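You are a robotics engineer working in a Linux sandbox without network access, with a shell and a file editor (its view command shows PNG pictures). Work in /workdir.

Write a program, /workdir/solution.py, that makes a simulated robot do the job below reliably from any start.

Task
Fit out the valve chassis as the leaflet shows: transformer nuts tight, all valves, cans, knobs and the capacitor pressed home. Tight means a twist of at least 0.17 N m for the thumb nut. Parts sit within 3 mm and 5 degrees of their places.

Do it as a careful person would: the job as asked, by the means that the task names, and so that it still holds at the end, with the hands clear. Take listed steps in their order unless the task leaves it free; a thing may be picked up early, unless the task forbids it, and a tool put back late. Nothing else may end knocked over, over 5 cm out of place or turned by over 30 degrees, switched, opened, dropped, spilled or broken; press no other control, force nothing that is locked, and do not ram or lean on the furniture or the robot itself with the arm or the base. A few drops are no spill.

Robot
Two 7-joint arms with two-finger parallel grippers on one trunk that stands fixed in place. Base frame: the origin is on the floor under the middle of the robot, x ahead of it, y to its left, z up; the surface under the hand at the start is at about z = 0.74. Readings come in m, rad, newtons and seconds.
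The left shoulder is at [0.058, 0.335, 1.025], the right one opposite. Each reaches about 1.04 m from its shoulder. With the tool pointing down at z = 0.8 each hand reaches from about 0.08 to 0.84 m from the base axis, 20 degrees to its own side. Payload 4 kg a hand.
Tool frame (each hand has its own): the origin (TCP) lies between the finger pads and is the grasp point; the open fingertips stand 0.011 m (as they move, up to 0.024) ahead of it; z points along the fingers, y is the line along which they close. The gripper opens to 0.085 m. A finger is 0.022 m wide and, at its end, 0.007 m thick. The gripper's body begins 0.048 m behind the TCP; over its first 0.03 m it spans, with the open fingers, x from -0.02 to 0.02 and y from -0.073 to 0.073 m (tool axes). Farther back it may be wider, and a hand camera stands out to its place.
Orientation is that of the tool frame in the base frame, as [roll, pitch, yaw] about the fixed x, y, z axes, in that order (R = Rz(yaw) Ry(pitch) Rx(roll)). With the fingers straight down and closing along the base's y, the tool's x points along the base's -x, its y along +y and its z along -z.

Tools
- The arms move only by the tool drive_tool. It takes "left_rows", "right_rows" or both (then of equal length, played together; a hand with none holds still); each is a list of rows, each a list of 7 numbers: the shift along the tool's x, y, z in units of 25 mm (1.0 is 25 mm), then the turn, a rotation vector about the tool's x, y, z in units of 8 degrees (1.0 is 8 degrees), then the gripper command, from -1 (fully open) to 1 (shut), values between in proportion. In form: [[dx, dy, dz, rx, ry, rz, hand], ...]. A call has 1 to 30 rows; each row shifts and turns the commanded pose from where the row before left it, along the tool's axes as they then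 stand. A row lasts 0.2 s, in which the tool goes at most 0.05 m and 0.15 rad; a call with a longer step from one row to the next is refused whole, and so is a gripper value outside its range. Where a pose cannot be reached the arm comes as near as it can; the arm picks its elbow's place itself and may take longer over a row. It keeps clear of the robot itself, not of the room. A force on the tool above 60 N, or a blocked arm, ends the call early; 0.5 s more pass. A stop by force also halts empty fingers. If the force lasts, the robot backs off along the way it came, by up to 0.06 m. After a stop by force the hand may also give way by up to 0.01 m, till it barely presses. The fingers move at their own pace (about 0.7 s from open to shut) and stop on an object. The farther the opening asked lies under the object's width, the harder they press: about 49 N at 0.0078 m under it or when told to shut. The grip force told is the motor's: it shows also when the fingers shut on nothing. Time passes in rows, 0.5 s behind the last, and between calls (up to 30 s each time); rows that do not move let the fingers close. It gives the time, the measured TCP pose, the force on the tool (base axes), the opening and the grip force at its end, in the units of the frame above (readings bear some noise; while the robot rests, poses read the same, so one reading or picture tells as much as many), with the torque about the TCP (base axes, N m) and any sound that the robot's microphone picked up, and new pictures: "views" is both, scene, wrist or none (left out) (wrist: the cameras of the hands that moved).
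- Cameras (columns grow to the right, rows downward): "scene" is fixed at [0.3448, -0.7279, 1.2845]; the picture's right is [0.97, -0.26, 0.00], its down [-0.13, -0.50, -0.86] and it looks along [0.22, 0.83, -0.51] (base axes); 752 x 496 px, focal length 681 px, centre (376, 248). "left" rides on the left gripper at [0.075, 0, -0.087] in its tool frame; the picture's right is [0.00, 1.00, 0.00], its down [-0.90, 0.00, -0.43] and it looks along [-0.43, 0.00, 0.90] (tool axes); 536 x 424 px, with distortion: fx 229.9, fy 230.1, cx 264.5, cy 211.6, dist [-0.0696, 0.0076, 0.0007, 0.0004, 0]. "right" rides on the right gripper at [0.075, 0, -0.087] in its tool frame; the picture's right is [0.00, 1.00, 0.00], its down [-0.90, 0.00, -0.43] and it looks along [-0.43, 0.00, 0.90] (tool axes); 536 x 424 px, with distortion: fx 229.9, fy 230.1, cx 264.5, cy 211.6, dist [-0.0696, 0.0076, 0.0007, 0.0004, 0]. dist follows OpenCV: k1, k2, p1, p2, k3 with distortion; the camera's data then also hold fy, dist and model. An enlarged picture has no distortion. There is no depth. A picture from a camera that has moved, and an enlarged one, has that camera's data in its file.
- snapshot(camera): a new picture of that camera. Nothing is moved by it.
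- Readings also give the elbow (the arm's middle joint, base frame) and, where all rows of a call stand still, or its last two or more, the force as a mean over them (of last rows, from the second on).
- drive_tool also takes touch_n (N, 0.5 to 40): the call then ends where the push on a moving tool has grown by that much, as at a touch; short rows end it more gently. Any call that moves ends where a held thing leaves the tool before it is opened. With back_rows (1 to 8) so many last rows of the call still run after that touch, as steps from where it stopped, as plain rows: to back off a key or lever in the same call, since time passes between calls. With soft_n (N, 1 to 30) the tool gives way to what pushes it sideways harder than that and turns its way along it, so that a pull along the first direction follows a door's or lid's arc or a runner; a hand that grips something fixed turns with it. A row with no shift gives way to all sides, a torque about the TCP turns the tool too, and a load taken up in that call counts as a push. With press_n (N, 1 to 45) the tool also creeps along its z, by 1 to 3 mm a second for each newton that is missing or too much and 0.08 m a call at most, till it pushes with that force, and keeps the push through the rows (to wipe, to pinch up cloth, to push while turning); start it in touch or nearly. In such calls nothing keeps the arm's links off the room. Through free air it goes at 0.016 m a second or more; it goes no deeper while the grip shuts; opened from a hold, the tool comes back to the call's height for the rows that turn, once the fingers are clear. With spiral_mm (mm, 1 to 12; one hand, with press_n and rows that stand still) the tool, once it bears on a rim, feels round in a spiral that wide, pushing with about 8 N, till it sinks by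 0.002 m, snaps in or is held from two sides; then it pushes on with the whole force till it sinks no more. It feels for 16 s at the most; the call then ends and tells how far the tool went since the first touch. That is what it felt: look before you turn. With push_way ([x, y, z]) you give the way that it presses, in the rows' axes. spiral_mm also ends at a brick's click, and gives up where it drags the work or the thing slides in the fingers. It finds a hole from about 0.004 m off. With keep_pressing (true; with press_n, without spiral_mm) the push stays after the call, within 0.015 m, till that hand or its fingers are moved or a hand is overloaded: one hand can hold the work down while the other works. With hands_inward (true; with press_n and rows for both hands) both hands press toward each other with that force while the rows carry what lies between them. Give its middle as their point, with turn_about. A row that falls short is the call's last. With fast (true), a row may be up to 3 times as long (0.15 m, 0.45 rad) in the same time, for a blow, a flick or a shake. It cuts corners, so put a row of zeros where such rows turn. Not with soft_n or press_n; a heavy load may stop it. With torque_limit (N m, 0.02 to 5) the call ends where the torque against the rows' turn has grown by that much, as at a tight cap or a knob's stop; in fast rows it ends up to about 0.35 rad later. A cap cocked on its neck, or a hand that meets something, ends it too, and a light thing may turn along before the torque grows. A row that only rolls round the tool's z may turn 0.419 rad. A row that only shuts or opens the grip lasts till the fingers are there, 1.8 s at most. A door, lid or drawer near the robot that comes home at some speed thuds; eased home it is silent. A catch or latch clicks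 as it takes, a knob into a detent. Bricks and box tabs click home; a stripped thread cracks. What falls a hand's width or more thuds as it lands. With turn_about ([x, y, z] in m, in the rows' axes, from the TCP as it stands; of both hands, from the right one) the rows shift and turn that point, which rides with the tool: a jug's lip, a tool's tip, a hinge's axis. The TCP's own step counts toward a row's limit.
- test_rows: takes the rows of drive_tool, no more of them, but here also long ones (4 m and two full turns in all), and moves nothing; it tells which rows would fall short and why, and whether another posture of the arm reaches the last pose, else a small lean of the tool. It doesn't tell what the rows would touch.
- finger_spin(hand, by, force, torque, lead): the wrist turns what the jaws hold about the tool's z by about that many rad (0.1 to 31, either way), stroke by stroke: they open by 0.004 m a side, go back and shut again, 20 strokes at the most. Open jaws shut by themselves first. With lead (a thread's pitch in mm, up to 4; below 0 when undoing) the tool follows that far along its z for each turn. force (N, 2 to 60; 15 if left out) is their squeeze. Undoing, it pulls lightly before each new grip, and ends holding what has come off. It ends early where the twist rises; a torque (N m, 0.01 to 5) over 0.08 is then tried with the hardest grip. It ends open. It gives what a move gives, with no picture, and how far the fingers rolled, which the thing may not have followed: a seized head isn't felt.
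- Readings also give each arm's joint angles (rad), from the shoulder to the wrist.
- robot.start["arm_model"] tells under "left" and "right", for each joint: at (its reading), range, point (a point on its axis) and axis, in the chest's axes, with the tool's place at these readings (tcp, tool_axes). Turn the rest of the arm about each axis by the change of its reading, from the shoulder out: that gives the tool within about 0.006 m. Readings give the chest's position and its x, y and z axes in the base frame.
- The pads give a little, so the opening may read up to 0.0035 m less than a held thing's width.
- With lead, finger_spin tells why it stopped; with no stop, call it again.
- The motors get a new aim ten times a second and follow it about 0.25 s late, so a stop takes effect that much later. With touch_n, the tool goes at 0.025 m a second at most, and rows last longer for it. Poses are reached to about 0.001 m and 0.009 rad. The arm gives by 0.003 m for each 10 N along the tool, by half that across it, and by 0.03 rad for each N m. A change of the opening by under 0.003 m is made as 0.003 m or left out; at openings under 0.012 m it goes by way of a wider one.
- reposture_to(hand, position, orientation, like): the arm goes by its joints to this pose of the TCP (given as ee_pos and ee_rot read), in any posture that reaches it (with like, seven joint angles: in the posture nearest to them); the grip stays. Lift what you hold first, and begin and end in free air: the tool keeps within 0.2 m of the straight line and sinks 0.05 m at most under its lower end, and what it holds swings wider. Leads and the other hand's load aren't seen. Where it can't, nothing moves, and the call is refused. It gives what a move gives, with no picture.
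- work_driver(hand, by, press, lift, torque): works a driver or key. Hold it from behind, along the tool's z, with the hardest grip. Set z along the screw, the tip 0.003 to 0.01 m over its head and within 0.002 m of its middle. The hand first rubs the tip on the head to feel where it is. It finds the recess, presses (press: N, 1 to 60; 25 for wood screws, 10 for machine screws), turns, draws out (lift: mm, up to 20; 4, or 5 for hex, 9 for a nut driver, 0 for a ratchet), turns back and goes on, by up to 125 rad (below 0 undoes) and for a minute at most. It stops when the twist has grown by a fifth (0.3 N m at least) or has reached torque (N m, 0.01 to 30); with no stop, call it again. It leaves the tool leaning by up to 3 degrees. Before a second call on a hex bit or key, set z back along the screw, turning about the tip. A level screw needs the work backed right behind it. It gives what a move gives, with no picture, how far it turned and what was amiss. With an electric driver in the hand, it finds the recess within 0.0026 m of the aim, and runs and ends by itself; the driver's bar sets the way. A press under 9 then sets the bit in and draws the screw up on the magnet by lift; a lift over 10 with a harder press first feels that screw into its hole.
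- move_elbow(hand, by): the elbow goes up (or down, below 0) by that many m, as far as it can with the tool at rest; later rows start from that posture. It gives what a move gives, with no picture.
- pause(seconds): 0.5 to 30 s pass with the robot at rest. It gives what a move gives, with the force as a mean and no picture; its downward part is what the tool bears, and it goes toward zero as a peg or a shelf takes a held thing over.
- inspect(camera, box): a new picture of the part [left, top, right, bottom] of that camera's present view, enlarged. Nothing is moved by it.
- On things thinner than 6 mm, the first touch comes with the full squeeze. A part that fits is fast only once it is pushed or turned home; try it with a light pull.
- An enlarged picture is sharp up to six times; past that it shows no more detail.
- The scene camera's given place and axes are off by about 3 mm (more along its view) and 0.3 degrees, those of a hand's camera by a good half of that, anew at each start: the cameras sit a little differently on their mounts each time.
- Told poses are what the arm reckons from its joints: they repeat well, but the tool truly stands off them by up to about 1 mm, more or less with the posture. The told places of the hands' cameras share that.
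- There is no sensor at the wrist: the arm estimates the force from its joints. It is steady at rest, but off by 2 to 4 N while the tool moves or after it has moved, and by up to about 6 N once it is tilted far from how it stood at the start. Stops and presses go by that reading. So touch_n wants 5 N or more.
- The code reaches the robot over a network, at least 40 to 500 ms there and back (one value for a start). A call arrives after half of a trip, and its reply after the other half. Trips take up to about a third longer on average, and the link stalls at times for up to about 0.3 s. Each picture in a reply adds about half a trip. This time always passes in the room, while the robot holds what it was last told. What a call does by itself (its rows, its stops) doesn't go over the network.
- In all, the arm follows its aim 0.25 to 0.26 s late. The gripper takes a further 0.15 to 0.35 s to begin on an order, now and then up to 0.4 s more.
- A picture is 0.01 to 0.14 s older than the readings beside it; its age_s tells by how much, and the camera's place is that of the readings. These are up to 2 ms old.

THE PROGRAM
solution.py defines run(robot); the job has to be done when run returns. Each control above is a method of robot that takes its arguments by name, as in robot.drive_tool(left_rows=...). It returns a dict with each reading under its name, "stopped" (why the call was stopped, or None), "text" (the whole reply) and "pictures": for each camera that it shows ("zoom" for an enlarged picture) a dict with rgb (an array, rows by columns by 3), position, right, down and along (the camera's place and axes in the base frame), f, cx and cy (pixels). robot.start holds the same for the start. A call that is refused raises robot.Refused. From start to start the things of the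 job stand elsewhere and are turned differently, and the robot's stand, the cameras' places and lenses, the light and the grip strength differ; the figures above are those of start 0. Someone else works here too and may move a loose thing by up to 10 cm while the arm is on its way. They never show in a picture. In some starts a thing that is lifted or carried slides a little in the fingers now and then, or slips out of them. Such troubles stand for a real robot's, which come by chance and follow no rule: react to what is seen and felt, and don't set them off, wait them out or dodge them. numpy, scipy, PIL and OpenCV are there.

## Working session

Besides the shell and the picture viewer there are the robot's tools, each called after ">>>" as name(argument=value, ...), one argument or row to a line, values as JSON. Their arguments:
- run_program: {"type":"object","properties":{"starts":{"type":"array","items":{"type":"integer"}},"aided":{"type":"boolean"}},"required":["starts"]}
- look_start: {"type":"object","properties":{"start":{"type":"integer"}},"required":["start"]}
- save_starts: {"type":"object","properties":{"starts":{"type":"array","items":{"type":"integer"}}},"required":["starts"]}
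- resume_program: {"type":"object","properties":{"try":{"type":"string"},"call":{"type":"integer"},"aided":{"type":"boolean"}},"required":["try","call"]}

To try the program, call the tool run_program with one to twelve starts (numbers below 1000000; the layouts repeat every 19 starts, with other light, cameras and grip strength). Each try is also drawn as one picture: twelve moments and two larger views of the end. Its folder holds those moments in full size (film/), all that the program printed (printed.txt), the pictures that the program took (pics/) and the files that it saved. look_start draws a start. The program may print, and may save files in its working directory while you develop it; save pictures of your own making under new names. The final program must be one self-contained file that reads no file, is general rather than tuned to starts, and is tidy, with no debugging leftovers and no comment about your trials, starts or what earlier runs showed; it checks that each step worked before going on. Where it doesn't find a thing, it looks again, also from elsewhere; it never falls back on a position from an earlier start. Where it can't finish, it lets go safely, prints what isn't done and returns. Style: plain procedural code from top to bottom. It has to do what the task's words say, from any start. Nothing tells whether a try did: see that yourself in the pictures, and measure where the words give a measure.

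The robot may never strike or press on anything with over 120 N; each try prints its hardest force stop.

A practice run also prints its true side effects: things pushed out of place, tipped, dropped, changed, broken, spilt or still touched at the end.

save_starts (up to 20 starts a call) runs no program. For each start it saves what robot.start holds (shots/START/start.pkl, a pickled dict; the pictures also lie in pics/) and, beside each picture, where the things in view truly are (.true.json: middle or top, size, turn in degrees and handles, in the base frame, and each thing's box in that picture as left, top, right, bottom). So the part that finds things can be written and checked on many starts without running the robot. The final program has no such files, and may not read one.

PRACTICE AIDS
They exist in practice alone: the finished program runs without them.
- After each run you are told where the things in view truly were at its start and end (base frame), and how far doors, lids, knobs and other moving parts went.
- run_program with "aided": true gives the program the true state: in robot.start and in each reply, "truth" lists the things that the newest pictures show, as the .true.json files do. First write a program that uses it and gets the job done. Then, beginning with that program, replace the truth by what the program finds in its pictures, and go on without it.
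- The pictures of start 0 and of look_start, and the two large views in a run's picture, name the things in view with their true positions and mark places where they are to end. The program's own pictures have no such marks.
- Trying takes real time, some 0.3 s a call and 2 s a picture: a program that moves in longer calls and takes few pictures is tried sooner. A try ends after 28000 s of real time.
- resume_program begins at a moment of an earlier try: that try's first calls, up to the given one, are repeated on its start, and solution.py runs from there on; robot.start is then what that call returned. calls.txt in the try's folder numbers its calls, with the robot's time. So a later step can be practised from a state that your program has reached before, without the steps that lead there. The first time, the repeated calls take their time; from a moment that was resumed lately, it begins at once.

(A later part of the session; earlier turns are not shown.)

```bash
cd /workdir && cat src/20_arm.py src/30_camera.py
```

```text
# ---------------------------------------------------------------- arms

def pose_of(job, hand):
    return np.array(job.now[hand + "_ee_pos"]), Rotation.from_euler("xyz", job.now[hand + "_ee_rot"]).as_matrix()


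def apart(a, b):
    """The distance and the angle between two poses."""
    return np.linalg.norm(a[0] - b[0]), np.arccos(np.clip((np.trace(a[1].T @ b[1]) - 1) / 2, -1, 1))


def alike(a, b, distance, angle):
    """Whether two poses lie within this distance and angle of each other."""
    return np.less(apart(a, b), (distance, angle)).all()


def shifted(pose, by):
    return pose[0] + by, pose[1]


def backed_off(pose, distance):
    return shifted(pose, -distance * pose[1][:, 2])


def posture(hand, pose):
    """Stretch, wrist bend, wrist roll and forward tilt of the upper arm at a pose, with the elbow uppermost."""
    reach = pose[0] - WRIST_BACK * pose[1][:, 2] - SHOULDER[hand]
    stretch = np.linalg.norm(reach)
    line, span = reach / stretch, min(max(stretch, 0.12), UPPER_ARM + FOREARM - 1e-4)
    along = (UPPER_ARM ** 2 - FOREARM ** 2 + span ** 2) / (2 * span)
    elbow = along * line + np.sqrt(UPPER_ARM ** 2 - along ** 2) * unit(UP - line * line[2])
    x, y, z = unit(reach - elbow) @ pose[1]
    return stretch, np.arctan2(np.hypot(x, y), z), np.arctan2(-y, x), np.arccos(line[2]) - np.arccos(along / UPPER_ARM)


def off_trunk(hand, pose):
    """How far the wrist keeps from the trunk's middle and from the other shoulder."""
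    x, y, _ = backed_off(pose, WRIST_BACK)[0]
    return np.hypot(x - SHOULDER[hand][0], max(y * SIDE[hand], 0))


def strain(hand, *poses):
    """0 for easy poses, growing toward the arm's limits; above 1 they are not to be used."""
    limits = [max((stretch - 0.68) / (MAX_STRETCH - 0.68), (0.34 - stretch) / 0.06, (bend - 1.7) / 0.25,
                  (0.7 - bend) / 0.35, (abs(roll) - 2.4) / 0.45, (0.38 - tilt) / 0.2)
              for stretch, bend, roll, tilt in (posture(hand, pose) for pose in poses)]
    return max(0.0, *limits, *[(0.22 - off_trunk(hand, pose)) / 0.06 for pose in poses])


def within_reach(hand, pose, kind=None):
    """The pose, drawn in toward the shoulder if the arm, holding a part of this kind, would be overstretched."""
    reach = pose[0] - WRIST_BACK * pose[1][:, 2] - SHOULDER[hand]
    most = LOADED_STRETCH if kind == "transformer" else MAX_STRETCH
    share = min(1.0, np.sqrt(most ** 2 - reach[2] ** 2) / np.linalg.norm(reach[:2]))
    return shifted(pose, (share - 1) * reach * [1, 1, 0])


@cache
def gripper_points(opening):
    """Points all over the hand at this opening, in the tool frame: one half as boxes with a spacing, then mirrored."""
    gap, tip = 500 * opening, 1000 * tip_ahead(opening)
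    boxes = [(-11, 11, gap, gap + 7, tip - 4, tip, 6),
             *[(-11, 11, gap, gap + 10.4 + 0.4 * back, tip - back, tip - back, 7) for back in (7, 13, 20, 27, 34)],
             (-15, 15, gap + 7, gap + 28, tip - 46, tip - 39, 10), (-18, 18, gap + 10, 0.7 * gap + 40, -37, -37, 12),
             (-20, 20, 0, 0.4 * gap + 53, -52, -52, 14), (-20, 20, 0, 73, -75, -75, 14),
             (-55, 100, 0, 18, -83, -83, 18), (-55, 100, 0, 38, -120, -100, 26),
             (-45, 80, 0, 48, -170, -140, 32), (-45, 45, 0, 45, -330, -220, 55)]
    points = []
    for *bounds, spacing in boxes:
        points += product(*[np.linspace(low, high, int(np.ceil((high - low) / spacing)) + 1)
                            for low, high in np.reshape(bounds, (3, 2))])
    return np.vstack([points, np.multiply(points, [1, -1, 1])]) / 1000


def hand_points(pose, opening, hold=None):
    """Points all over the hand, and over what it holds, in the base frame."""
    points = gripper_points(round(opening, 3))
    if hold:
        points = np.vstack([points, hold.centre + SHAPES[hold.kind].points.reshape(-1, 3)[::3] @ hold.axes.T])
    return pose[0] + points @ pose[1].T


def hand_solids(job, hand, pose):
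    """A hand at a pose, with what it holds, as solids."""
    boxes = [((0, 0, -5), (15, 500 * job.now[hand + "_width"] + 28, 29)), ((0, 0, -55), (20, 73, 25)),
             ((22, 0, -125), (78, 48, 45)), ((0, 0, -250), (45, 80))]
    solids = [(pose[0] + pose[1] @ centre / 1000, pose[1], np.array(half) / 1000) for centre, half in boxes]
    return solids + (solids_of(carried(job.hold[hand], pose)) if job.hold[hand] else [])


def obstacles(job, without=None):
    """The solids of all that is known to stand on or round the bench."""
    wall = np.array([0.6, job.wall + 0.5, 1.0]), np.eye(3), np.array([1.0, 0.5, 1.0])
    clutter = np.array([FAR_EDGE + 0.5, 0.0, TABLE]), np.eye(3), np.array([0.5, 1.0, 0.08])
    items = [item for item in fixtures(job) + job.loose if item is not without]
    return [wall, clutter] + [solid for item in items for solid in solids_of(item)]


def room_at(solids, poses, opening, hold=None):
    """The least gap between a hand at these poses and the solids or the bench."""
    points = np.vstack([hand_points(pose, opening, hold) for pose in poses])
    return min(clearance(points, solids), points[:, 2].min() - TABLE)


def line_to(start, goal, step=0.045):
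    """Poses, a row apart, along a straight line."""
    distance, angle = apart(start, goal)
    spin = turn_vector(goal[1] @ start[1].T)
    count = int(np.ceil(max(distance / step, angle / 0.13, 1)))
    return [(start[0] + (goal[0] - start[0]) * share, turn(spin * share) @ start[1])
            for share in np.arange(1, count + 1) / count]


def arc_to(hand, start, goal, roll):
    """Poses, a row apart, with the wrist going straight and rolling, from `roll` on, the way round that it can."""
    lean = swing(start[1][:, 2], goal[1][:, 2])
    twist = turn_vector((turn(lean) @ start[1]).T @ goal[1])[2]
    wrist, last_wrist = backed_off(start, WRIST_BACK)[0], backed_off(goal, WRIST_BACK)[0]

    def at(share):
        axes = turn(lean * share) @ start[1] @ yawed(twist * share)
        return wrist + (last_wrist - wrist) * share + WRIST_BACK * axes[:, 2], axes

    rolls = np.unwrap([roll] + [posture(hand, at(share))[2] for share in np.linspace(0, 1, 9)])
    twist -= 2 * np.pi * np.round(rolls[-1] / (2 * np.pi))
    fine = [at(share) for share in np.linspace(0, 1, 21)]
    count = int(np.ceil(max(1, *(20 * max(np.divide(apart(a, b), (0.047, 0.14))) for a, b in zip(fine, fine[1:])))))
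    return [at(share) for share in np.arange(1, count + 1) / count]


def route(job, hand, goal, other_pose):
    """The lowest way to a pose that keeps the hand and its load clear of everything, the other hand included."""
    start, hold = job.aim[hand], job.hold[hand]
    solids = obstacles(job) + hand_solids(job, OTHER[hand], other_pose)
    opening = max(job.now[hand + "_width"], job.opening[hand])
    roll = SIDE[hand] * job.now[hand + "_joint angles"][6]
    lowest, highest = sorted((start[0][2], goal[0][2]))
    ways = []
    for back, aside in ((0, 0), (0.08, 0), (0, 0.06), (0.16, 0), (0.08, 0.12)):
        for height in (lowest, *(highest + np.array([0, 0.025, 0.05, 0.08, 0.12]))):
            lifts = [np.array([-back * (pose[0][0] > 0.6), aside * SIDE[hand], max(height - pose[0][2], 0)])
                     for pose in (start, goal)]
            first, last = (within_reach(hand, shifted(pose, lift), hold and hold.kind) if lift.any() else pose
                           for pose, lift in zip((start, goal), lifts))
            across = arc_to(hand, first, last, roll)
            path = line_to(start, first) * (first is not start) + across + line_to(last, goal) * (last is not goal)
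            checked = [pose for a, b in zip([start] + path, path) for pose in line_to(a, b, 0.024)
                       if min(np.linalg.norm((pose[0] - end[0])[:2]) for end in (start, goal)) > 0.003]
            ways.append((room_at(solids, [first, last] + checked, opening, hold), path))
            if ways[-1][0] > 0.013:
                return path
    return max(ways, key=lambda way: way[0])[1]


def rows_along(start, poses, opening):
    """Poses as the rows of drive_tool."""
    grip = float(np.clip(1 - 2 * opening / FULL_OPEN, -1, 1))
    rows = []
    for (position, axes), (next_position, next_axes) in zip([start] + poses, poses):
        shift, spin = (next_position - position) @ axes / 0.025, turn_vector(axes.T @ next_axes) / np.radians(8)
        rows.append([*shift.tolist(), *spin.tolist(), grip])
    return rows


def padded(paths):
    count = max(len(poses) for poses in paths.values())
    return {hand: poses + poses[-1:] * (count - len(poses)) for hand, poses in paths.items()}


def drive(job, paths, **options):
    """Run one hand, or both together, through lists of poses. Tells why they stopped early, if they did."""
    paths = padded(paths)
    rows = {hand + "_rows": rows_along(job.aim[hand], poses, job.opening[hand]) for hand, poses in paths.items()}
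    for first in range(0, max(map(len, rows.values())), 30):
        batch = {name: each[first:first + 30] for name, each in rows.items()}
        job.now = job.robot.drive_tool(**batch, views="none", **options)
        if job.now["stopped"]:
            break
    for hand, poses in paths.items():
        measured = pose_of(job, hand)
        distance, angle = apart(poses[-1], measured)
        trust = 1.0 if job.now["stopped"] or "press_n" in options or distance > 0.0025 or angle > 0.02 else 0.3
        job.aim[hand] = (poses[-1][0] + trust * (measured[0] - poses[-1][0]),
                         turn(trust * turn_vector(measured[1] @ poses[-1][1].T)) @ poses[-1][1])
    for hand, hold in job.hold.items():
        if hold and (job.now[hand + "_width"] < 0.008 or "left the tool" in (job.now["stopped"] or "")):
            job.hold[hand] = None
            raise Trouble(f"the {hold.kind} slipped out of the fingers")
    return job.now["stopped"]


def glide(job, hand, goal, **options):
    """A short straight move; in small steps where it is to end at a touch."""
    return drive(job, {hand: line_to(job.aim[hand], goal, 0.005 if "touch_n" in options else 0.045)}, **options)


def would_meet(job, paths):
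    """Whether the two hands would come close to each other if they went their ways together."""
    left, right = padded(paths).values()
    first, second = paths
    return any(clearance(hand_points(a, FULL_OPEN, job.hold[first]), hand_solids(job, second, b)) < 0.03
               for a, b in zip(left[2:-1], right[2:-1]))


def parked(job, hand):
    """A pose out of the other hand's way; on the left it has to keep off the wall."""
    aside = min(job.wall - 0.21, 0.55) if hand == "left" else -0.46
    return np.array([0.44, aside, 0.98]), tool_axes(heading(0), -UP)


def tangled(job, hand):
    joints = np.array(job.now[hand + "_joint angles"])
    return ((joints < LEAST_JOINTS) | (joints > MOST_JOINTS)).any()


def tool_at(job, hand, joints):
    """The tool's pose at these joint angles."""
    model, chest = job.robot.start["arm_model"][hand], np.transpose(job.robot.start["chest axes"])
    position, axes = np.array(model["tcp"]), np.transpose(model["tool_axes"])
    for point, axis, angle in reversed(list(zip(model["point"], model["axis"], joints - model["at"]))):
        spin = turn(angle * np.array(axis))
        position, axes = point + spin @ (position - point), spin @ axes
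    return job.robot.start["chest position"] + chest @ position, chest @ axes


def untangle(job, hand):
    """Bring an arm whose shoulder or wrist has swung over back to its usual posture, in stages, high over the bench."""
    if tangled(job, hand):
        drive(job, {hand: route(job, hand, shifted(parked(job, hand), 0.02 * UP), job.aim[OTHER[hand]])})
    if tangled(job, hand):
        for joints in np.linspace(job.now[hand + "_joint angles"], USUAL_JOINTS, 5)[1:]:
            position, axes = tool_at(job, hand, joints)
            with suppress(job.robot.Refused):
                job.now = job.robot.reposture_to(hand=hand, position=position.tolist(), like=joints.tolist(),
                                                 orientation=Rotation.from_matrix(axes).as_euler("xyz").tolist())
        job.aim[hand] = pose_of(job, hand)


def raise_elbow(job, hand):
    """Bring the elbow of an empty hand back on top, from where it has swung to in the course of the work."""
    sag = SHOULDER[hand][2] + UPPER_ARM * np.cos(posture(hand, job.aim[hand])[3]) - job.now[hand + "_elbow"][2]
    if sag > 0.02 and not job.hold[hand]:
        with suppress(job.robot.Refused):
            job.now = job.robot.move_elbow(hand=hand, by=float(sag))


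def travel(job, goals, slack=0.01):
    """Bring hands to their poses through free air: together, or in the order given where they would meet."""
    for _ in range(3):
        due = [hand for hand, goal in goals.items() if not alike(job.aim[hand], goal, 0.004, 0.03)]
        if not due:
            return
        for hand in due:
            untangle(job, hand)
            raise_elbow(job, hand)
        others = [job.aim[OTHER[due[0]]], goals[due[0]]]
        paths = {hand: route(job, hand, goals[hand], other) for hand, other in zip(due, others)}
        for group in [{hand: paths[hand]} for hand in due] if len(due) == 2 and would_meet(job, paths) else [paths]:
            if drive(job, group):
                raise Trouble("an arm was stopped on its way")
    missed = [goal for hand, goal in goals.items() if apart(job.aim[hand], goal)[0] > slack]
    if missed:
        job.unreached += missed
        raise Trouble("an arm did not get where it should")


def send(job, hand, goal, slack=0.01):
    """One hand goes to a pose while the other gets out of its way."""
    travel(job, {OTHER[hand]: parked(job, OTHER[hand]), hand: goal}, slack)


def set_grip(job, hand, opening):
    job.opening[hand] = opening
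    drive(job, {hand: [job.aim[hand]]})
    return job.now[hand + "_width"]


def let_go(job, hand, slack):
    job.hold[hand] = None
    set_grip(job, hand, min(job.now[hand + "_width"] + slack, FULL_OPEN))


# ---------------------------------------------------------------- pictures

def project(view, points):
    local = (np.asarray(points) - view.position) @ view.axes
    return local[..., :2] / np.maximum(local[..., 2:], 0.01) * view.focal + view.centre


def back_project(view, pixels, height):
    """Where the rays through these pixels meet a level plane."""
    pixels = np.asarray(pixels, float)
    rays = np.concatenate([(pixels - view.centre) / view.focal, np.ones(pixels.shape[:-1] + (1,))], -1) @ view.axes.T
    return view.position + rays * ((height - view.position[2]) / rays[..., 2:])


def remount(view, mount):
    """Set a view's camera by the measured error of its mount."""
    view.position = view.told_position + view.told_axes @ mount[:3]
    view.axes = view.told_axes @ turn(mount[3:])
    return view


def make_view(picture, hand, mount):
    """A picture with its camera, its light evened out so that the bench mat has a standard green all over."""
    rgb = cv2.GaussianBlur(picture["rgb"].astype(np.float32), (0, 0), 0.7)
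    sample = cv2.resize(rgb, None, fx=0.25, fy=0.25, interpolation=cv2.INTER_AREA)
    red, green, blue = np.moveaxis(sample, -1, 0)
    mat = (green > 1.35 * red) & (green > blue) & (blue > red) & (green > 35)
    light = np.tile(MAT.astype(np.float32), sample.shape[:2] + (1,))
    if mat.mean() > 0.04:
        blur = 0.25 * picture["f"] * 0.035 / (picture["position"][2] - TABLE)
        weight = (cv2.erode(mat.astype(np.float32), np.ones((3, 3))) * (green / 140) ** 2)[..., None]
        usual = np.percentile(sample[mat], 70, axis=0)
        total = cv2.GaussianBlur(weight, (0, 0), blur)[..., None] + 0.02
        light = (cv2.GaussianBlur(sample * weight, (0, 0), blur) + 0.02 * usual) / total
    told = Rotation.from_matrix(np.column_stack([picture["right"], picture["down"], picture["along"]])).as_matrix()
    view = SimpleNamespace(hand=hand, image=features(rgb * cv2.resize(MAT / light, rgb.shape[1::-1])),
                           focal=picture["f"], centre=np.array([picture["cx"], picture["cy"]]) - 0.5,
                           told_position=np.array(picture["position"]), told_axes=told)
    return remount(view, mount)


def margin_in(view, points):
    """How many pixels inside the picture these points lie."""
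    pixels = project(view, points)
    return np.minimum(pixels, np.array(view.image.shape[1::-1]) - 1 - pixels).min(-1)


def top_view(view, spot, half, scale):
    """The picture as if its camera looked straight down: at the height of `spot` it is a map of `scale` px/m."""
    def lens(camera):
        return np.array([[camera.focal, 0, camera.centre[0]], [0, camera.focal, camera.centre[1]], [0, 0, 1]])

    size = 2 * np.round(np.broadcast_to(half, 2) * scale).astype(int) + 1
    top = SimpleNamespace(position=view.position, axes=np.diag([1.0, -1.0, -1.0]),
                          focal=scale * (view.position[2] - spot[2]),
                          centre=size // 2 - (spot - view.position)[:2] * [scale, -scale])
    warp = lens(view) @ view.axes.T @ top.axes @ np.linalg.inv(lens(top))
    shrink = view.focal / top.focal
    source = cv2.GaussianBlur(view.image, (0, 0), 0.4 * shrink) if shrink > 1.5 else view.image
    flags = cv2.INTER_LINEAR | cv2.WARP_INVERSE_MAP
    top.image = cv2.warpPerspective(source, warp, size.tolist(), flags=flags)
    top.seen = cv2.warpPerspective(np.ones(source.shape[:2], np.float32), warp, size.tolist(), flags=flags) > 0.99
    return top


def draw(view, canvas, item):
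    """Paint a thing as the camera would see it; the fourth channel marks its outline."""
    model = STANDING[item.kind] if item.kind in STANDING and not is_lying(item) else SHAPES[item.kind]
    pixels = np.round(8 * project(view, item.centre + model.points @ item.axes.T)).astype(np.int32)
    eye = (view.position - item.centre) @ item.axes[:, 2]
    distance = np.maximum(model.points[:, 0, 2] - eye, eye - model.points[:, -1, 2])
    foot = item.centre[2] - half_height(item.kind, item.axes)
    seen_through = BACKDROPS[np.searchsorted([0.005, 0.03], foot - TABLE)]
    for i in np.argsort(-distance - (model.glass > 0), kind="stable"):
        colour = model.colours[i] + seen_through * [1, 1, model.glass[i], 0] * (model.glass[i] > 0)
        cv2.fillConvexPoly(canvas, cv2.convexHull(pixels[i]), colour.tolist(), shift=3)


def render(view, items):
    """What a top view would show of these things on the bare mat."""
    rows, columns = view.image.shape[:2]
    fine = SimpleNamespace(position=view.position, axes=view.axes, focal=2 * view.focal, centre=2 * view.centre + 0.5)
    canvas = np.zeros((2 * rows, 2 * columns, 4), np.float32)
    for item in sorted(items, key=lambda item: (item.kind in PARTS, -np.linalg.norm(item.centre - view.position))):
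        draw(fine, canvas, item)
    return cv2.resize(canvas, (columns, rows), interpolation=cv2.INTER_AREA)


def template(top, item, border):
    """A thing alone as a top view would show it, and the pixel of that small picture's corner."""
    pixels = project(top, item.centre + SHAPES[item.kind].points.reshape(-1, 3) @ item.axes.T)
    corner = np.floor(pixels.min(0)).astype(int) - border
    columns, rows = np.ceil(pixels.max(0)).astype(int) - corner + 1 + border
    window = SimpleNamespace(position=top.position, axes=top.axes, focal=top.focal, centre=top.centre - corner,
                             image=np.empty((rows, columns)))
    return render(window, [item]), corner


def set_background(top, items):
    """Prepare a top view for matching, given the things known to be there, whose shades and edges may be a bit off."""
    known = render(top, items)[..., :3].copy()
    surfaces = features([MAT, WOOD, ALUMINIUM, RACK_SIDE, CHASSIS_SIDE])
    mat, wood, *others = [np.abs(known - colour).sum(-1) < 0.01 for colour in surfaces]
    for plain in [top.seen & each for each in (wood, *others)]:
        if plain.sum() > 200:
            known[plain] += np.clip(np.median(top.image[plain] - known[plain], axis=0), -0.8, 0.8)
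    image = np.where(top.seen[..., None], top.image, known)
    top.known, top.rest = known.copy(), ((image - known) ** 2).sum(-1)
    slack = int(np.ceil(0.001 * top.focal / (top.position[2] - TABLE)))
    for shift, axis in product((-slack, slack), (0, 1)) if items else ():
        beside = np.roll(known, shift, axis)
        rest = ((image - beside) ** 2).sum(-1)
        better = rest < top.rest
        top.known[better], top.rest[better] = beside[better], rest[better]
    top.stack = np.dstack([2 * (image - top.known), (top.known ** 2 - image ** 2).sum(-1)])
    top.litter = np.where(mat | wood, top.rest, np.minimum(top.rest, 1.0))
    return top


def peak(scores):
    """Column and row of the best score, and the fraction of a pixel by which the true peak lies off them."""
    y, x = np.add(np.unravel_index(scores[1:-1, 1:-1].argmax(), np.subtract(scores.shape, 2)), 1)
    lines = scores[y, x - 1:x + 2], scores[y - 1:y + 2, x]
    return x, y, np.array([np.clip((a - c) / min(2 * (a - 2 * b + c), -1e-6), -0.5, 0.5) for a, b, c in lines])


def match(top, item, reach):
    """Slide a thing by up to `reach` to where it and a clean margin round it explain a top view best.

    Its fit is 1 at best, and 0 where it explains nothing."""
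    scale = top.focal / (top.position[2] - item.centre[2])
    border, span = int(round(0.004 * scale)), int(np.ceil(reach * scale))
    picture, corner = template(top, item, border)
    rows, columns = picture.shape[:2]
    low = np.maximum(corner - span, 0)
    window = np.s_[low[1]:max(corner[1] + rows + span, 0), low[0]:max(corner[0] + columns + span, 0)]
    found = thing(item.kind, item.centre, item.axes)
    if min(np.subtract(top.rest[window].shape, (rows, columns))) < 2:
        return found
    body = picture[..., 3]
    margin = cv2.dilate(body, cv2.getStructuringElement(cv2.MORPH_ELLIPSE, (2 * border + 1,) * 2)) - body
    scores = cv2.matchTemplate(top.stack[window], picture, cv2.TM_CCORR)
    scores -= cv2.matchTemplate(top.litter[window], margin, cv2.TM_CCORR)
    x, y, fraction = peak(scores)
    under = np.s_[low[1] + y:low[1] + y + rows, low[0] + x:low[0] + x + columns]
    contrast = picture[..., :3] - top.known[under] * picture[..., 3:]
    found.centre = back_project(top, project(top, item.centre) + low + (x, y) + fraction - corner, item.centre[2])
    found.fit = float(scores[y, x] / ((contrast ** 2).sum() + 1e-6))
    return found
```

```bash
cd /workdir && cat src/40_find.py
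```

```text
# ---------------------------------------------------------------- finding things

def awkwardness(view, places):
    """Low for a camera that looks straight down on a place and has it well inside its picture."""
    aside, margin = np.linalg.norm((places - view.position)[..., :2], axis=-1), margin_in(view, places)
    return aside + np.maximum(55 - margin, 0) * 0.004 + (margin < 1)


def bench_map(views, height, scale, known=()):
    """All pictures joined into one map at this height, each place taken from the camera nearest above it.

    It also tells how strange a place looks, beside the known things, to any camera near by, and to which."""
    middle, half = np.array([0.63, 0.08, height]), np.array([0.39, 0.74])
    whole = top_view(views[0], middle, half, scale)
    rows, columns = whole.seen.shape
    whole.position, whole.focal, whole.centre = middle + 100 * UP, 100 * scale, np.array([columns // 2, rows // 2])
    whole.places = back_project(whole, np.dstack(np.meshgrid(np.arange(columns), np.arange(rows))), height)
    whole.strange, whole.witness = np.zeros((rows, columns), np.float32), np.zeros((rows, columns), int)
    awkward = np.array([awkwardness(view, whole.places).astype(np.float32) for view in views])
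    nearest, least = awkward.argmin(0), awkward.min(0)
    for i, view in enumerate(views):
        top = set_background(top_view(view, middle, half, scale), known)
        whole.image[nearest == i], whole.seen[nearest == i] = top.image[nearest == i], top.seen[nearest == i]
        stranger = (top.rest > whole.strange) & (awkward[i] < least + 0.05)
        whole.strange[stranger], whole.witness[stranger] = top.rest[stranger], i
    return set_background(whole, [])


def best_of(items):
    return max(items, key=lambda item: item.fit)


def match_all(tops, item, reach):
    matches = [match(top, item, reach) for top in tops]
    found = thing(item.kind, np.mean([each.centre for each in matches], axis=0), item.axes)
    found.fit = np.mean([each.fit for each in matches])
    return found


def refine(tops, item, reach, steps=(8, 4, 2, 1)):
    """Shift and turn a thing, in ever smaller steps of degrees, till it fits these top views best."""
    best = match_all(tops, item, reach)
    for step in np.radians(steps):
        turned = [thing(best.kind, best.centre, yawed(angle) @ best.axes) for angle in (-step, step)]
        best = best_of([best] + [match_all(tops, each, 0.004) for each in turned])
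    return best


def find_large(views, kind, top_height, known):
    """Look for the chassis or a rack all over the bench."""
    whole = set_background(bench_map(views, TABLE + top_height, 250), known)
    centre = [0.63, 0.08, TABLE + SHAPES[kind].length / 2]
    rough = [match(whole, thing(kind, centre, yawed(angle)), 0.8) for angle in np.radians(np.arange(0, 360, 7.2))]
    rough.sort(key=lambda item: item.fit)
    fine = [set_background(bench_map(views, TABLE + top_height, 500), known)]
    return best_of([refine(fine, item, 0.012, (3, 1.5, 0.7, 0.4)) for item in rough[-3:]])


def find_bench(job, views):
    """The outline of the mat, which ends on the left at a wall, and the leaflet, which is known by its foot."""
    whole = bench_map(views, TABLE, 500, [job.chassis])
    red, blue, brightness = np.moveaxis(cv2.blur(whole.image, (3, 3)), -1, 0)
    green = whole.seen & (np.hypot(red, blue) < 0.6)
    mat = cv2.morphologyEx(green.astype(np.uint8), cv2.MORPH_OPEN, np.ones((9, 9))) > 0
    job.outline = cv2.convexHull(whole.places[mat][:, :2].astype(np.float32))
    job.wall = whole.places[mat.sum(1) > 0.4 * mat.sum(1).max(), 0, 1].max()
    white = whole.seen & (np.hypot(red - 1.7, blue - 0.3) < 0.6) & (brightness > -0.15)
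    paper = (white & (whole.strange > 1.5) & (whole.places[..., 0] > 0.7)).astype(np.uint8)
    paper = cv2.morphologyEx(cv2.morphologyEx(paper, cv2.MORPH_OPEN, np.ones((9, 2))), cv2.MORPH_CLOSE, np.ones((5, 5)))
    front = whole.places[np.arange(len(paper)), paper.argmax(1)][paper.any(1)]
    job.furniture, most = [], 50
    for angle in np.radians(np.arange(-20, 20.1, 0.5)) if len(front) else ():
        depth, along, _ = (front @ yawed(angle)).T
        in_line = np.abs(depth - depth[:, None]) < 0.004
        together = in_line & (np.abs(along - along[:, None] - LEAFLET_WIDTH / 2) < LEAFLET_WIDTH / 2 + 0.002)
        foot = front[together[together.sum(1).argmax()]]
        if len(foot) > most:
            job.furniture, most = [thing("leaflet", (foot[0] + foot[-1]) / 2, yawed(angle))], len(foot)


def on_bench(job, point):
    """Whether a point lies on the open mat, short of the clutter at its back."""
    leaflet = [solid for item in job.furniture if item.kind == "leaflet" for solid in solids_of(item)]
    inside = cv2.pointPolygonTest(job.outline, point[:2].tolist(), True)
    return point[0] < FAR_EDGE - 0.035 and inside > 0.004 and clearance(point[None], leaflet) > 0


def sight_landmarks(job, view, hiding, reach):
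    """The chassis's landmarks that a picture shows, each with its pixel."""
    scale = min(2000, 1.2 * view.focal / (view.position[2] - TABLE - PLATE / 1000))
    top = top_view(view, spot_on(job.chassis, 0, 0, PLATE), 0.2, scale)
    weights = np.float32([0.3, 0.3, 1.0])
    image, expected = weights * top.image, weights * render(top, [job.chassis, *fitted_parts(job), *hiding])[..., :3]
    half, span = int(0.018 * scale), int(reach * scale)
    sightings = []
    for mark in [mark for mark in LANDMARKS if all(place[:2] != mark[:2] for _, place in job.fitted)]:
        point = spot_on(job.chassis, *mark)
        pixel = project(top, point)
        u, v = np.round(pixel).astype(int)
        window = np.s_[v - half - span:v + half + span + 1, u - half - span:u + half + span + 1]
        patch = np.s_[v - half:v + half + 1, u - half:u + half + 1]
        if margin_in(top, point) > half + span + 1 and top.seen[patch][2:-2, 2:-2].all():
            scores = cv2.matchTemplate(image[window], expected[patch], cv2.TM_CCOEFF_NORMED)
            x, y, fraction = peak(scores)
            if scores[y, x] > 0.72 and scores[y, x] == scores.max():
                sightings.append((mark, project(view, back_project(top, pixel + (x, y) + fraction - span, point[2]))))
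    return sightings


def fit_chassis(job, views, reach, hiding=(), calibrate=False):
    """Place the chassis by its landmarks and, if asked, measure how the cameras sit. Tells how many landmarks agree."""
    seen = [(view, sight_landmarks(job, view, hiding, reach)) for view in views]
    seen = [(view, *map(np.array, zip(*sightings))) for view, sightings in seen if sightings]
    if sum(len(marks) for _, marks, _ in seen) < 2:
        return 0
    centre, axes, told = job.chassis.centre, job.chassis.axes, np.vstack([marks for _, marks, _ in seen])
    doubt = np.where(np.abs(told[:, 0]) == PLATE_SIZE[0] / 2, 0.001, 0.0005)

    def misses(guess):
        job.chassis.centre, job.chassis.axes = centre + [guess[0], guess[1], 0], yawed(guess[2]) @ axes
        if calibrate:
            job.mount = dict(zip(HANDS, guess[3:].reshape(2, 6)))
        found = [back_project(remount(view, job.mount[view.hand]), pixels, TABLE + marks[:, 2:] / 1000)
                 for view, marks, pixels in seen]
        return ((np.vstack(found) - spot_on(job.chassis, *told.T))[:, :2] / doubt[:, None]).ravel()

    spread = np.r_[0.002, 0.002, 0.005, ([0.002] * 3 + [0.003] * 3) * 2 * calibrate]
    start = np.r_[0, 0, 0, np.concatenate([job.mount[hand] for hand in HANDS])][:len(spread)]
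    answer = least_squares(lambda guess: np.r_[misses(guess), guess / spread], start, x_scale=spread, loss="soft_l1").x
    agreeing = (np.hypot(*misses(answer).reshape(-1, 2).T) < 3).sum()
    for view in views:
        remount(view, job.mount[view.hand])
    return agreeing


def locate_chassis(job, views):
    """Find the chassis in these pictures, where it was or anywhere else."""
    if not job.chassis or fit_chassis(job, views, 0.008) < 10:
        earlier, job.chassis = job.chassis, find_large(views, "chassis", PLATE / 1000, [])
        if fit_chassis(job, views, 0.008) < 6:
            job.chassis = earlier
            raise Trouble("the chassis is not to be seen")


def fitted_parts(job):
    return [thing(kind, spot_on(job.chassis, *place), job.chassis.axes) for kind, place in job.fitted]


def fixtures(job):
    return [job.chassis, *job.furniture, *fitted_parts(job)] if job.chassis else []


def floor_at(job, point):
    """The height of what a part rests on here: the bench, a rack, the chassis's plate or the transformer on it."""
    boxes = [solids_of(item)[0] for item in fixtures(job) if item.kind in SIZES]
    return max([TABLE] + [centre[2] + half[2] for centre, axes, half in boxes
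                          if (np.abs((point - centre) @ axes) < half)[:2].all()])


def on_chassis(job, part):
    return floor_at(job, part.centre) > TABLE + 0.03


def is_lying(part):
    return abs(part.axes[2, 2]) < 0.5


def has_heading(part):
    return is_lying(part) or part.kind == "transformer"


def capsized(part):
    return part.kind in FLAT_PARTS and part.axes[2, 2] < 0.5


def flipped(part):
    return thing(part.kind, part.centre, part.axes @ turn([np.pi, 0, 0]))


def resting_turns(kind):
    """The turns in which a part can rest. Of a lying can's two ends either may be its base."""
    model, on_side = SHAPES[kind], turn([0, np.pi / 2, 0])
    on_end = [np.eye(3)] + [turn([np.pi, 0, 0])] * (not model.dome)
    yaws = [yawed(angle) for angle in np.radians(np.arange(0, 360, 18))]
    if kind == "transformer":
        return ([yaw @ axes for axes in on_end for yaw in yaws[:10]]
                + [yaw @ axes for axes in (on_side, on_side @ yawed(np.pi / 2)) for yaw in yaws])
    return on_end + [yaw @ on_side for yaw in yaws[:20 if model.dome or kind == "nut" else 10]]


def resting_poses(job, kind, view, place):
    """The ways in which a part seen toward this place may be resting: on the bench, a rack or the chassis."""
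    pixel, poses = project(view, place), []
    for floor, pins_at in ((0.0, 0.0), (0.015, 0.0085), (0.045, 0.051), (0.082, 0.082)):
        if not floor or abs(floor_at(job, back_project(view, pixel, TABLE + floor + 0.012)) - TABLE - floor) < 0.001:
            for axes in resting_turns(kind):
                base = pins_at if SHAPES[kind].pins and axes[2, 2] > 0.5 else floor
                poses.append(thing(kind, back_project(view, pixel, TABLE + base + half_height(kind, axes)), axes))
    return poses


def overlap(a, b):
    """Whether two parts would take up the same room."""
    core = a.centre + np.linspace(-0.33, 0.33, 7)[:, None] * SHAPES[a.kind].length * a.axes[:, 2]
    return clearance(core, solids_of(b)) < 0.5 * SHAPES[a.kind].radius


def views_of(views, part, known, most, scale, half=0.09):
    """Top views round a part, from the cameras nearest above it that see it past the known things."""
    neighbours = [item for item in known if item.kind in PARTS and np.linalg.norm(item.centre - part.centre) < 0.12]
    solids, ray = [solid for item in neighbours for solid in solids_of(item)], np.linspace(0.02, 0.1, 9)[:, None]
    near = sorted(views, key=lambda view: awkwardness(view, part.centre))[:most + 1]
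    near = near[:1] + [view for view in near[1:] if margin_in(view, part.centre) >= 50]
    clear = [view for view in near if clearance(part.centre + ray * unit(view.position - part.centre), solids) > 0]
    return [set_background(top_view(view, part.centre, half, scale), known) for view in (clear or near)[:most]]


def brightness_at(view, points):
    pixels = project(view, points).astype(np.float32)
    return cv2.remap(view.image[..., 2], pixels[..., 0], pixels[..., 1], cv2.INTER_LINEAR)


def base_shows(view, can):
    """Whether the end of a lying can that is taken for its base shows thin bright pins, or a dark opening."""
    model, axis = SHAPES[can.kind], can.axes[:, 2]
    across = can.centre - axis * model.length / 2 + np.linspace(-0.012, 0.012, 61)[:, None] * np.cross(UP, axis)
    if not model.pins:
        return brightness_at(view, across[16:-16] + np.linspace(-0.005, 0.005, 7)[:, None, None] * UP).mean() < -1.55
    profile = brightness_at(view, across + np.linspace(0.001, 0.005, 9)[:, None, None] * axis).mean(0, keepdims=True)
    return (profile - cv2.morphologyEx(profile, cv2.MORPH_OPEN, np.ones((1, 13))))[0, 7:-7].max() > 0.3


def wafer_brightness(view, valve):
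    """How bright a lying valve is all across, just above its pins, where the pale wafer should be."""
    model, axis, angles = SHAPES[valve.kind], valve.axes[:, 2], np.linspace(-0.7, 0.7, 15)
    facing = tool_axes(view.position - valve.centre, axis).T[:2]
    arc = model.radius * np.column_stack([np.cos(angles), np.sin(angles)]) @ facing
    arcs = valve.centre + (np.linspace(0.005, 0.012, 15)[:, None, None] - model.length / 2) * axis + arc
    return min(np.convolve(np.percentile(brightness_at(view, arcs), 25, axis=1), np.ones(5) / 5, "valid").max(), 0.3)


def right_way_round(views, known, part):
    """A lying valve with its base at the end where the pictures show it."""
    if not is_lying(part) or not SHAPES[part.kind].dome:
        return part
    view = min(views, key=lambda view: awkwardness(view, part.centre))
    top, = views_of([view], part, known, 1, 1400)
    ways = [match(top, way, 0.008) for way in (part, flipped(part))]
    return max(ways, key=lambda way: way.fit + 0.3 * wafer_brightness(view, way))


def collar_shows(view, nut):
    """Whether more than a narrow hole breaks the even face of a nut that stands on end."""
    face = top_view(view, nut.centre + 0.008 * UP, 0.0095, 4000).image
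    face = face[np.hypot(*np.indices(face.shape[:2]) - len(face) // 2) <= len(face) // 2]
    return (np.linalg.norm((face - np.median(face, axis=0)) * [0.2, 0.2, 1], axis=1) > 0.3).mean() > 0.145


def right_way_up(view, known, part):
    """A flat part resting in the way that fits the picture best; in a tie, as it was thought to."""
    foot, pixel = part.centre[2] - half_height(part.kind, part.axes), project(view, part.centre)
    coarse, fine = (views_of([view], part, known, 1, scale, 0.07) for scale in (600, 2000))
    ways = [thing(part.kind, back_project(view, pixel, foot + half_height(part.kind, axes)), axes)
            for axes in resting_turns(part.kind)]
    ways = [best_of([match_all(coarse, way, 0.012) for way in group])
            for _, group in groupby(ways, lambda way: np.round(way.axes[2]).tolist())]
    ways += [flipped(way) for way in ways if is_lying(way)]
    ways = [refine(fine, way, 0.005, (6, 3, 1.5) if has_heading(way) else ()) for way in ways]
    best = max(ways, key=lambda way: way.fit + 0.01 * (way.axes[:, 2] @ part.axes[:, 2] > 0.7))
    if best.kind == "nut" and not is_lying(best):
        best.axes = turn([np.pi * collar_shows(view, best), 0, 0])
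    return best


def merit(part):
    """A match's fit beside what is usual for its kind, less a doubt where it rests in an unlikely way."""
    doubt = 0.05 * capsized(part) if part.kind in FLAT_PARTS else 0.15 * (not is_lying(part))
    return part.fit / USUAL_FIT.get(part.kind, 0.85) - doubt


def rests_soundly(job, part):
    """Whether a part's lowest point is at the height of what lies under it."""
    foot = part.centre[2] - half_height(part.kind, part.axes)
    return on_bench(job, part.centre) and abs(foot - floor_at(job, part.centre)) < 0.01


def candidates_at(job, views, view, place, kinds, known):
    """The likeliest parts, of these kinds, to be what a picture shows at a place."""
    top = set_background(top_view(view, place, 0.11, 330), known)
    rough = []
    for kind in kinds:
        matches = [match(top, pose, SHAPES[kind].length / 3 + 0.01) for pose in resting_poses(job, kind, view, place)]
        matches = sorted((part for part in matches if part.fit > 0.1), key=merit, reverse=True)
        for lying in (True, False):
            rough += islice((part for part in matches if is_lying(part) == lying and rests_soundly(job, part)), 1)
    return [refine(views_of(views, part, known, 2, 700), part, 0.006, (6, 3)) for part in sorted(rough, key=merit)[-4:]]


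def likeliest_set(candidates, credits, wanted):
    """The candidates of the highest credit in all that neither overlap nor outnumber their kind."""
    if not candidates:
        return []
    clashes = [np.isin(range(len(candidates)), (i, j)) for (i, a), (j, b) in combinations(enumerate(candidates), 2)
               if np.linalg.norm(a.centre - b.centre) < 0.07 and (overlap(a, b) or overlap(b, a))]
    kinds = [[part.kind == kind for part in candidates] for kind in wanted]
    limits = np.array(kinds + clashes, float), 0, [*wanted.values()] + [1] * len(clashes)
    chosen = milp(-np.array(credits), integrality=1, bounds=(0, 1), constraints=limits).x
    return [part for part, taken in zip(candidates, chosen) if taken > 0.5]


def times_missed(job, part):
    """How often a part of this kind was looked for here in vain."""
    return sum(ghost.kind == part.kind and overlap(part, ghost) for ghost in job.ghosts)


def credit_of(job, part):
    """How far a matched part is to be believed."""
    caps_a_valve = part.kind == "screening can" and part.axes[2, 2] > 0.5
    if any(overlap(part, other) and not (caps_a_valve and other.kind == "small valve") for other in fitted_parts(job)):
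        return -1.0
    return merit(part) - 0.15 * times_missed(job, part) - 0.1 * on_chassis(job, part)


def strange_spots(job, views, known, least):
    """The spots on the bench that the known things leave unexplained, each with the picture that shows it."""
    whole = bench_map(views, TABLE + 0.012, 500, known)
    blobs = cv2.GaussianBlur(cv2.erode(np.minimum(whole.strange, 5), np.ones((3, 3))), (0, 0), 3)
    seeds = (blobs == cv2.dilate(blobs, np.ones((13, 13)))) & (blobs > least)
    return [(views[i], place) for i, place in zip(whole.witness[seeds], whole.places[seeds]) if on_bench(job, place)]


def find_parts(job, views):
    """The loose parts: ever fainter spots are tried against each kind of which too few are found beyond doubt."""
    def others(part):
        return fixtures(job) + [other for other in found if other is not part]

    wanted = {kind: SHAPES[kind].count - sum(fitted == kind for fitted, _ in job.fitted) for kind in PARTS}
    found, tried = [], [refine(views_of(views, part, fixtures(job), 2, 700), part, 0.004, (3,)) for part in job.loose]
    for faintest, least in ((0.7, 0.55), (0.4, 0.4), (0.1, 0.25)):
        sure = [part for part in found if credit_of(job, part) > 0.72]
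        missing = [kind for kind in PARTS if sum(part.kind == kind for part in sure) < wanted[kind]]
        if not missing:
            break
        for view, place in strange_spots(job, views, fixtures(job) + sure, faintest):
            tried += candidates_at(job, views, view, place, missing, fixtures(job) + sure)
        for _ in range(2):
            likely = [part for part in tried if credit_of(job, part) > least]
            found = likeliest_set(likely, [credit_of(job, part) - 0.9 * least for part in likely], wanted)
            for part in found:
                part.fit = min(part.fit, match_all(views_of(views, part, others(part), 2, 700), part, 0.004).fit + 0.15)
    for i, part in enumerate(found):
        tops = views_of(views, part, others(part), 2, 1200)
        found[i] = refine(tops, right_way_round(views, others(part), part), 0.004, (3, 1.5))
    return found
```

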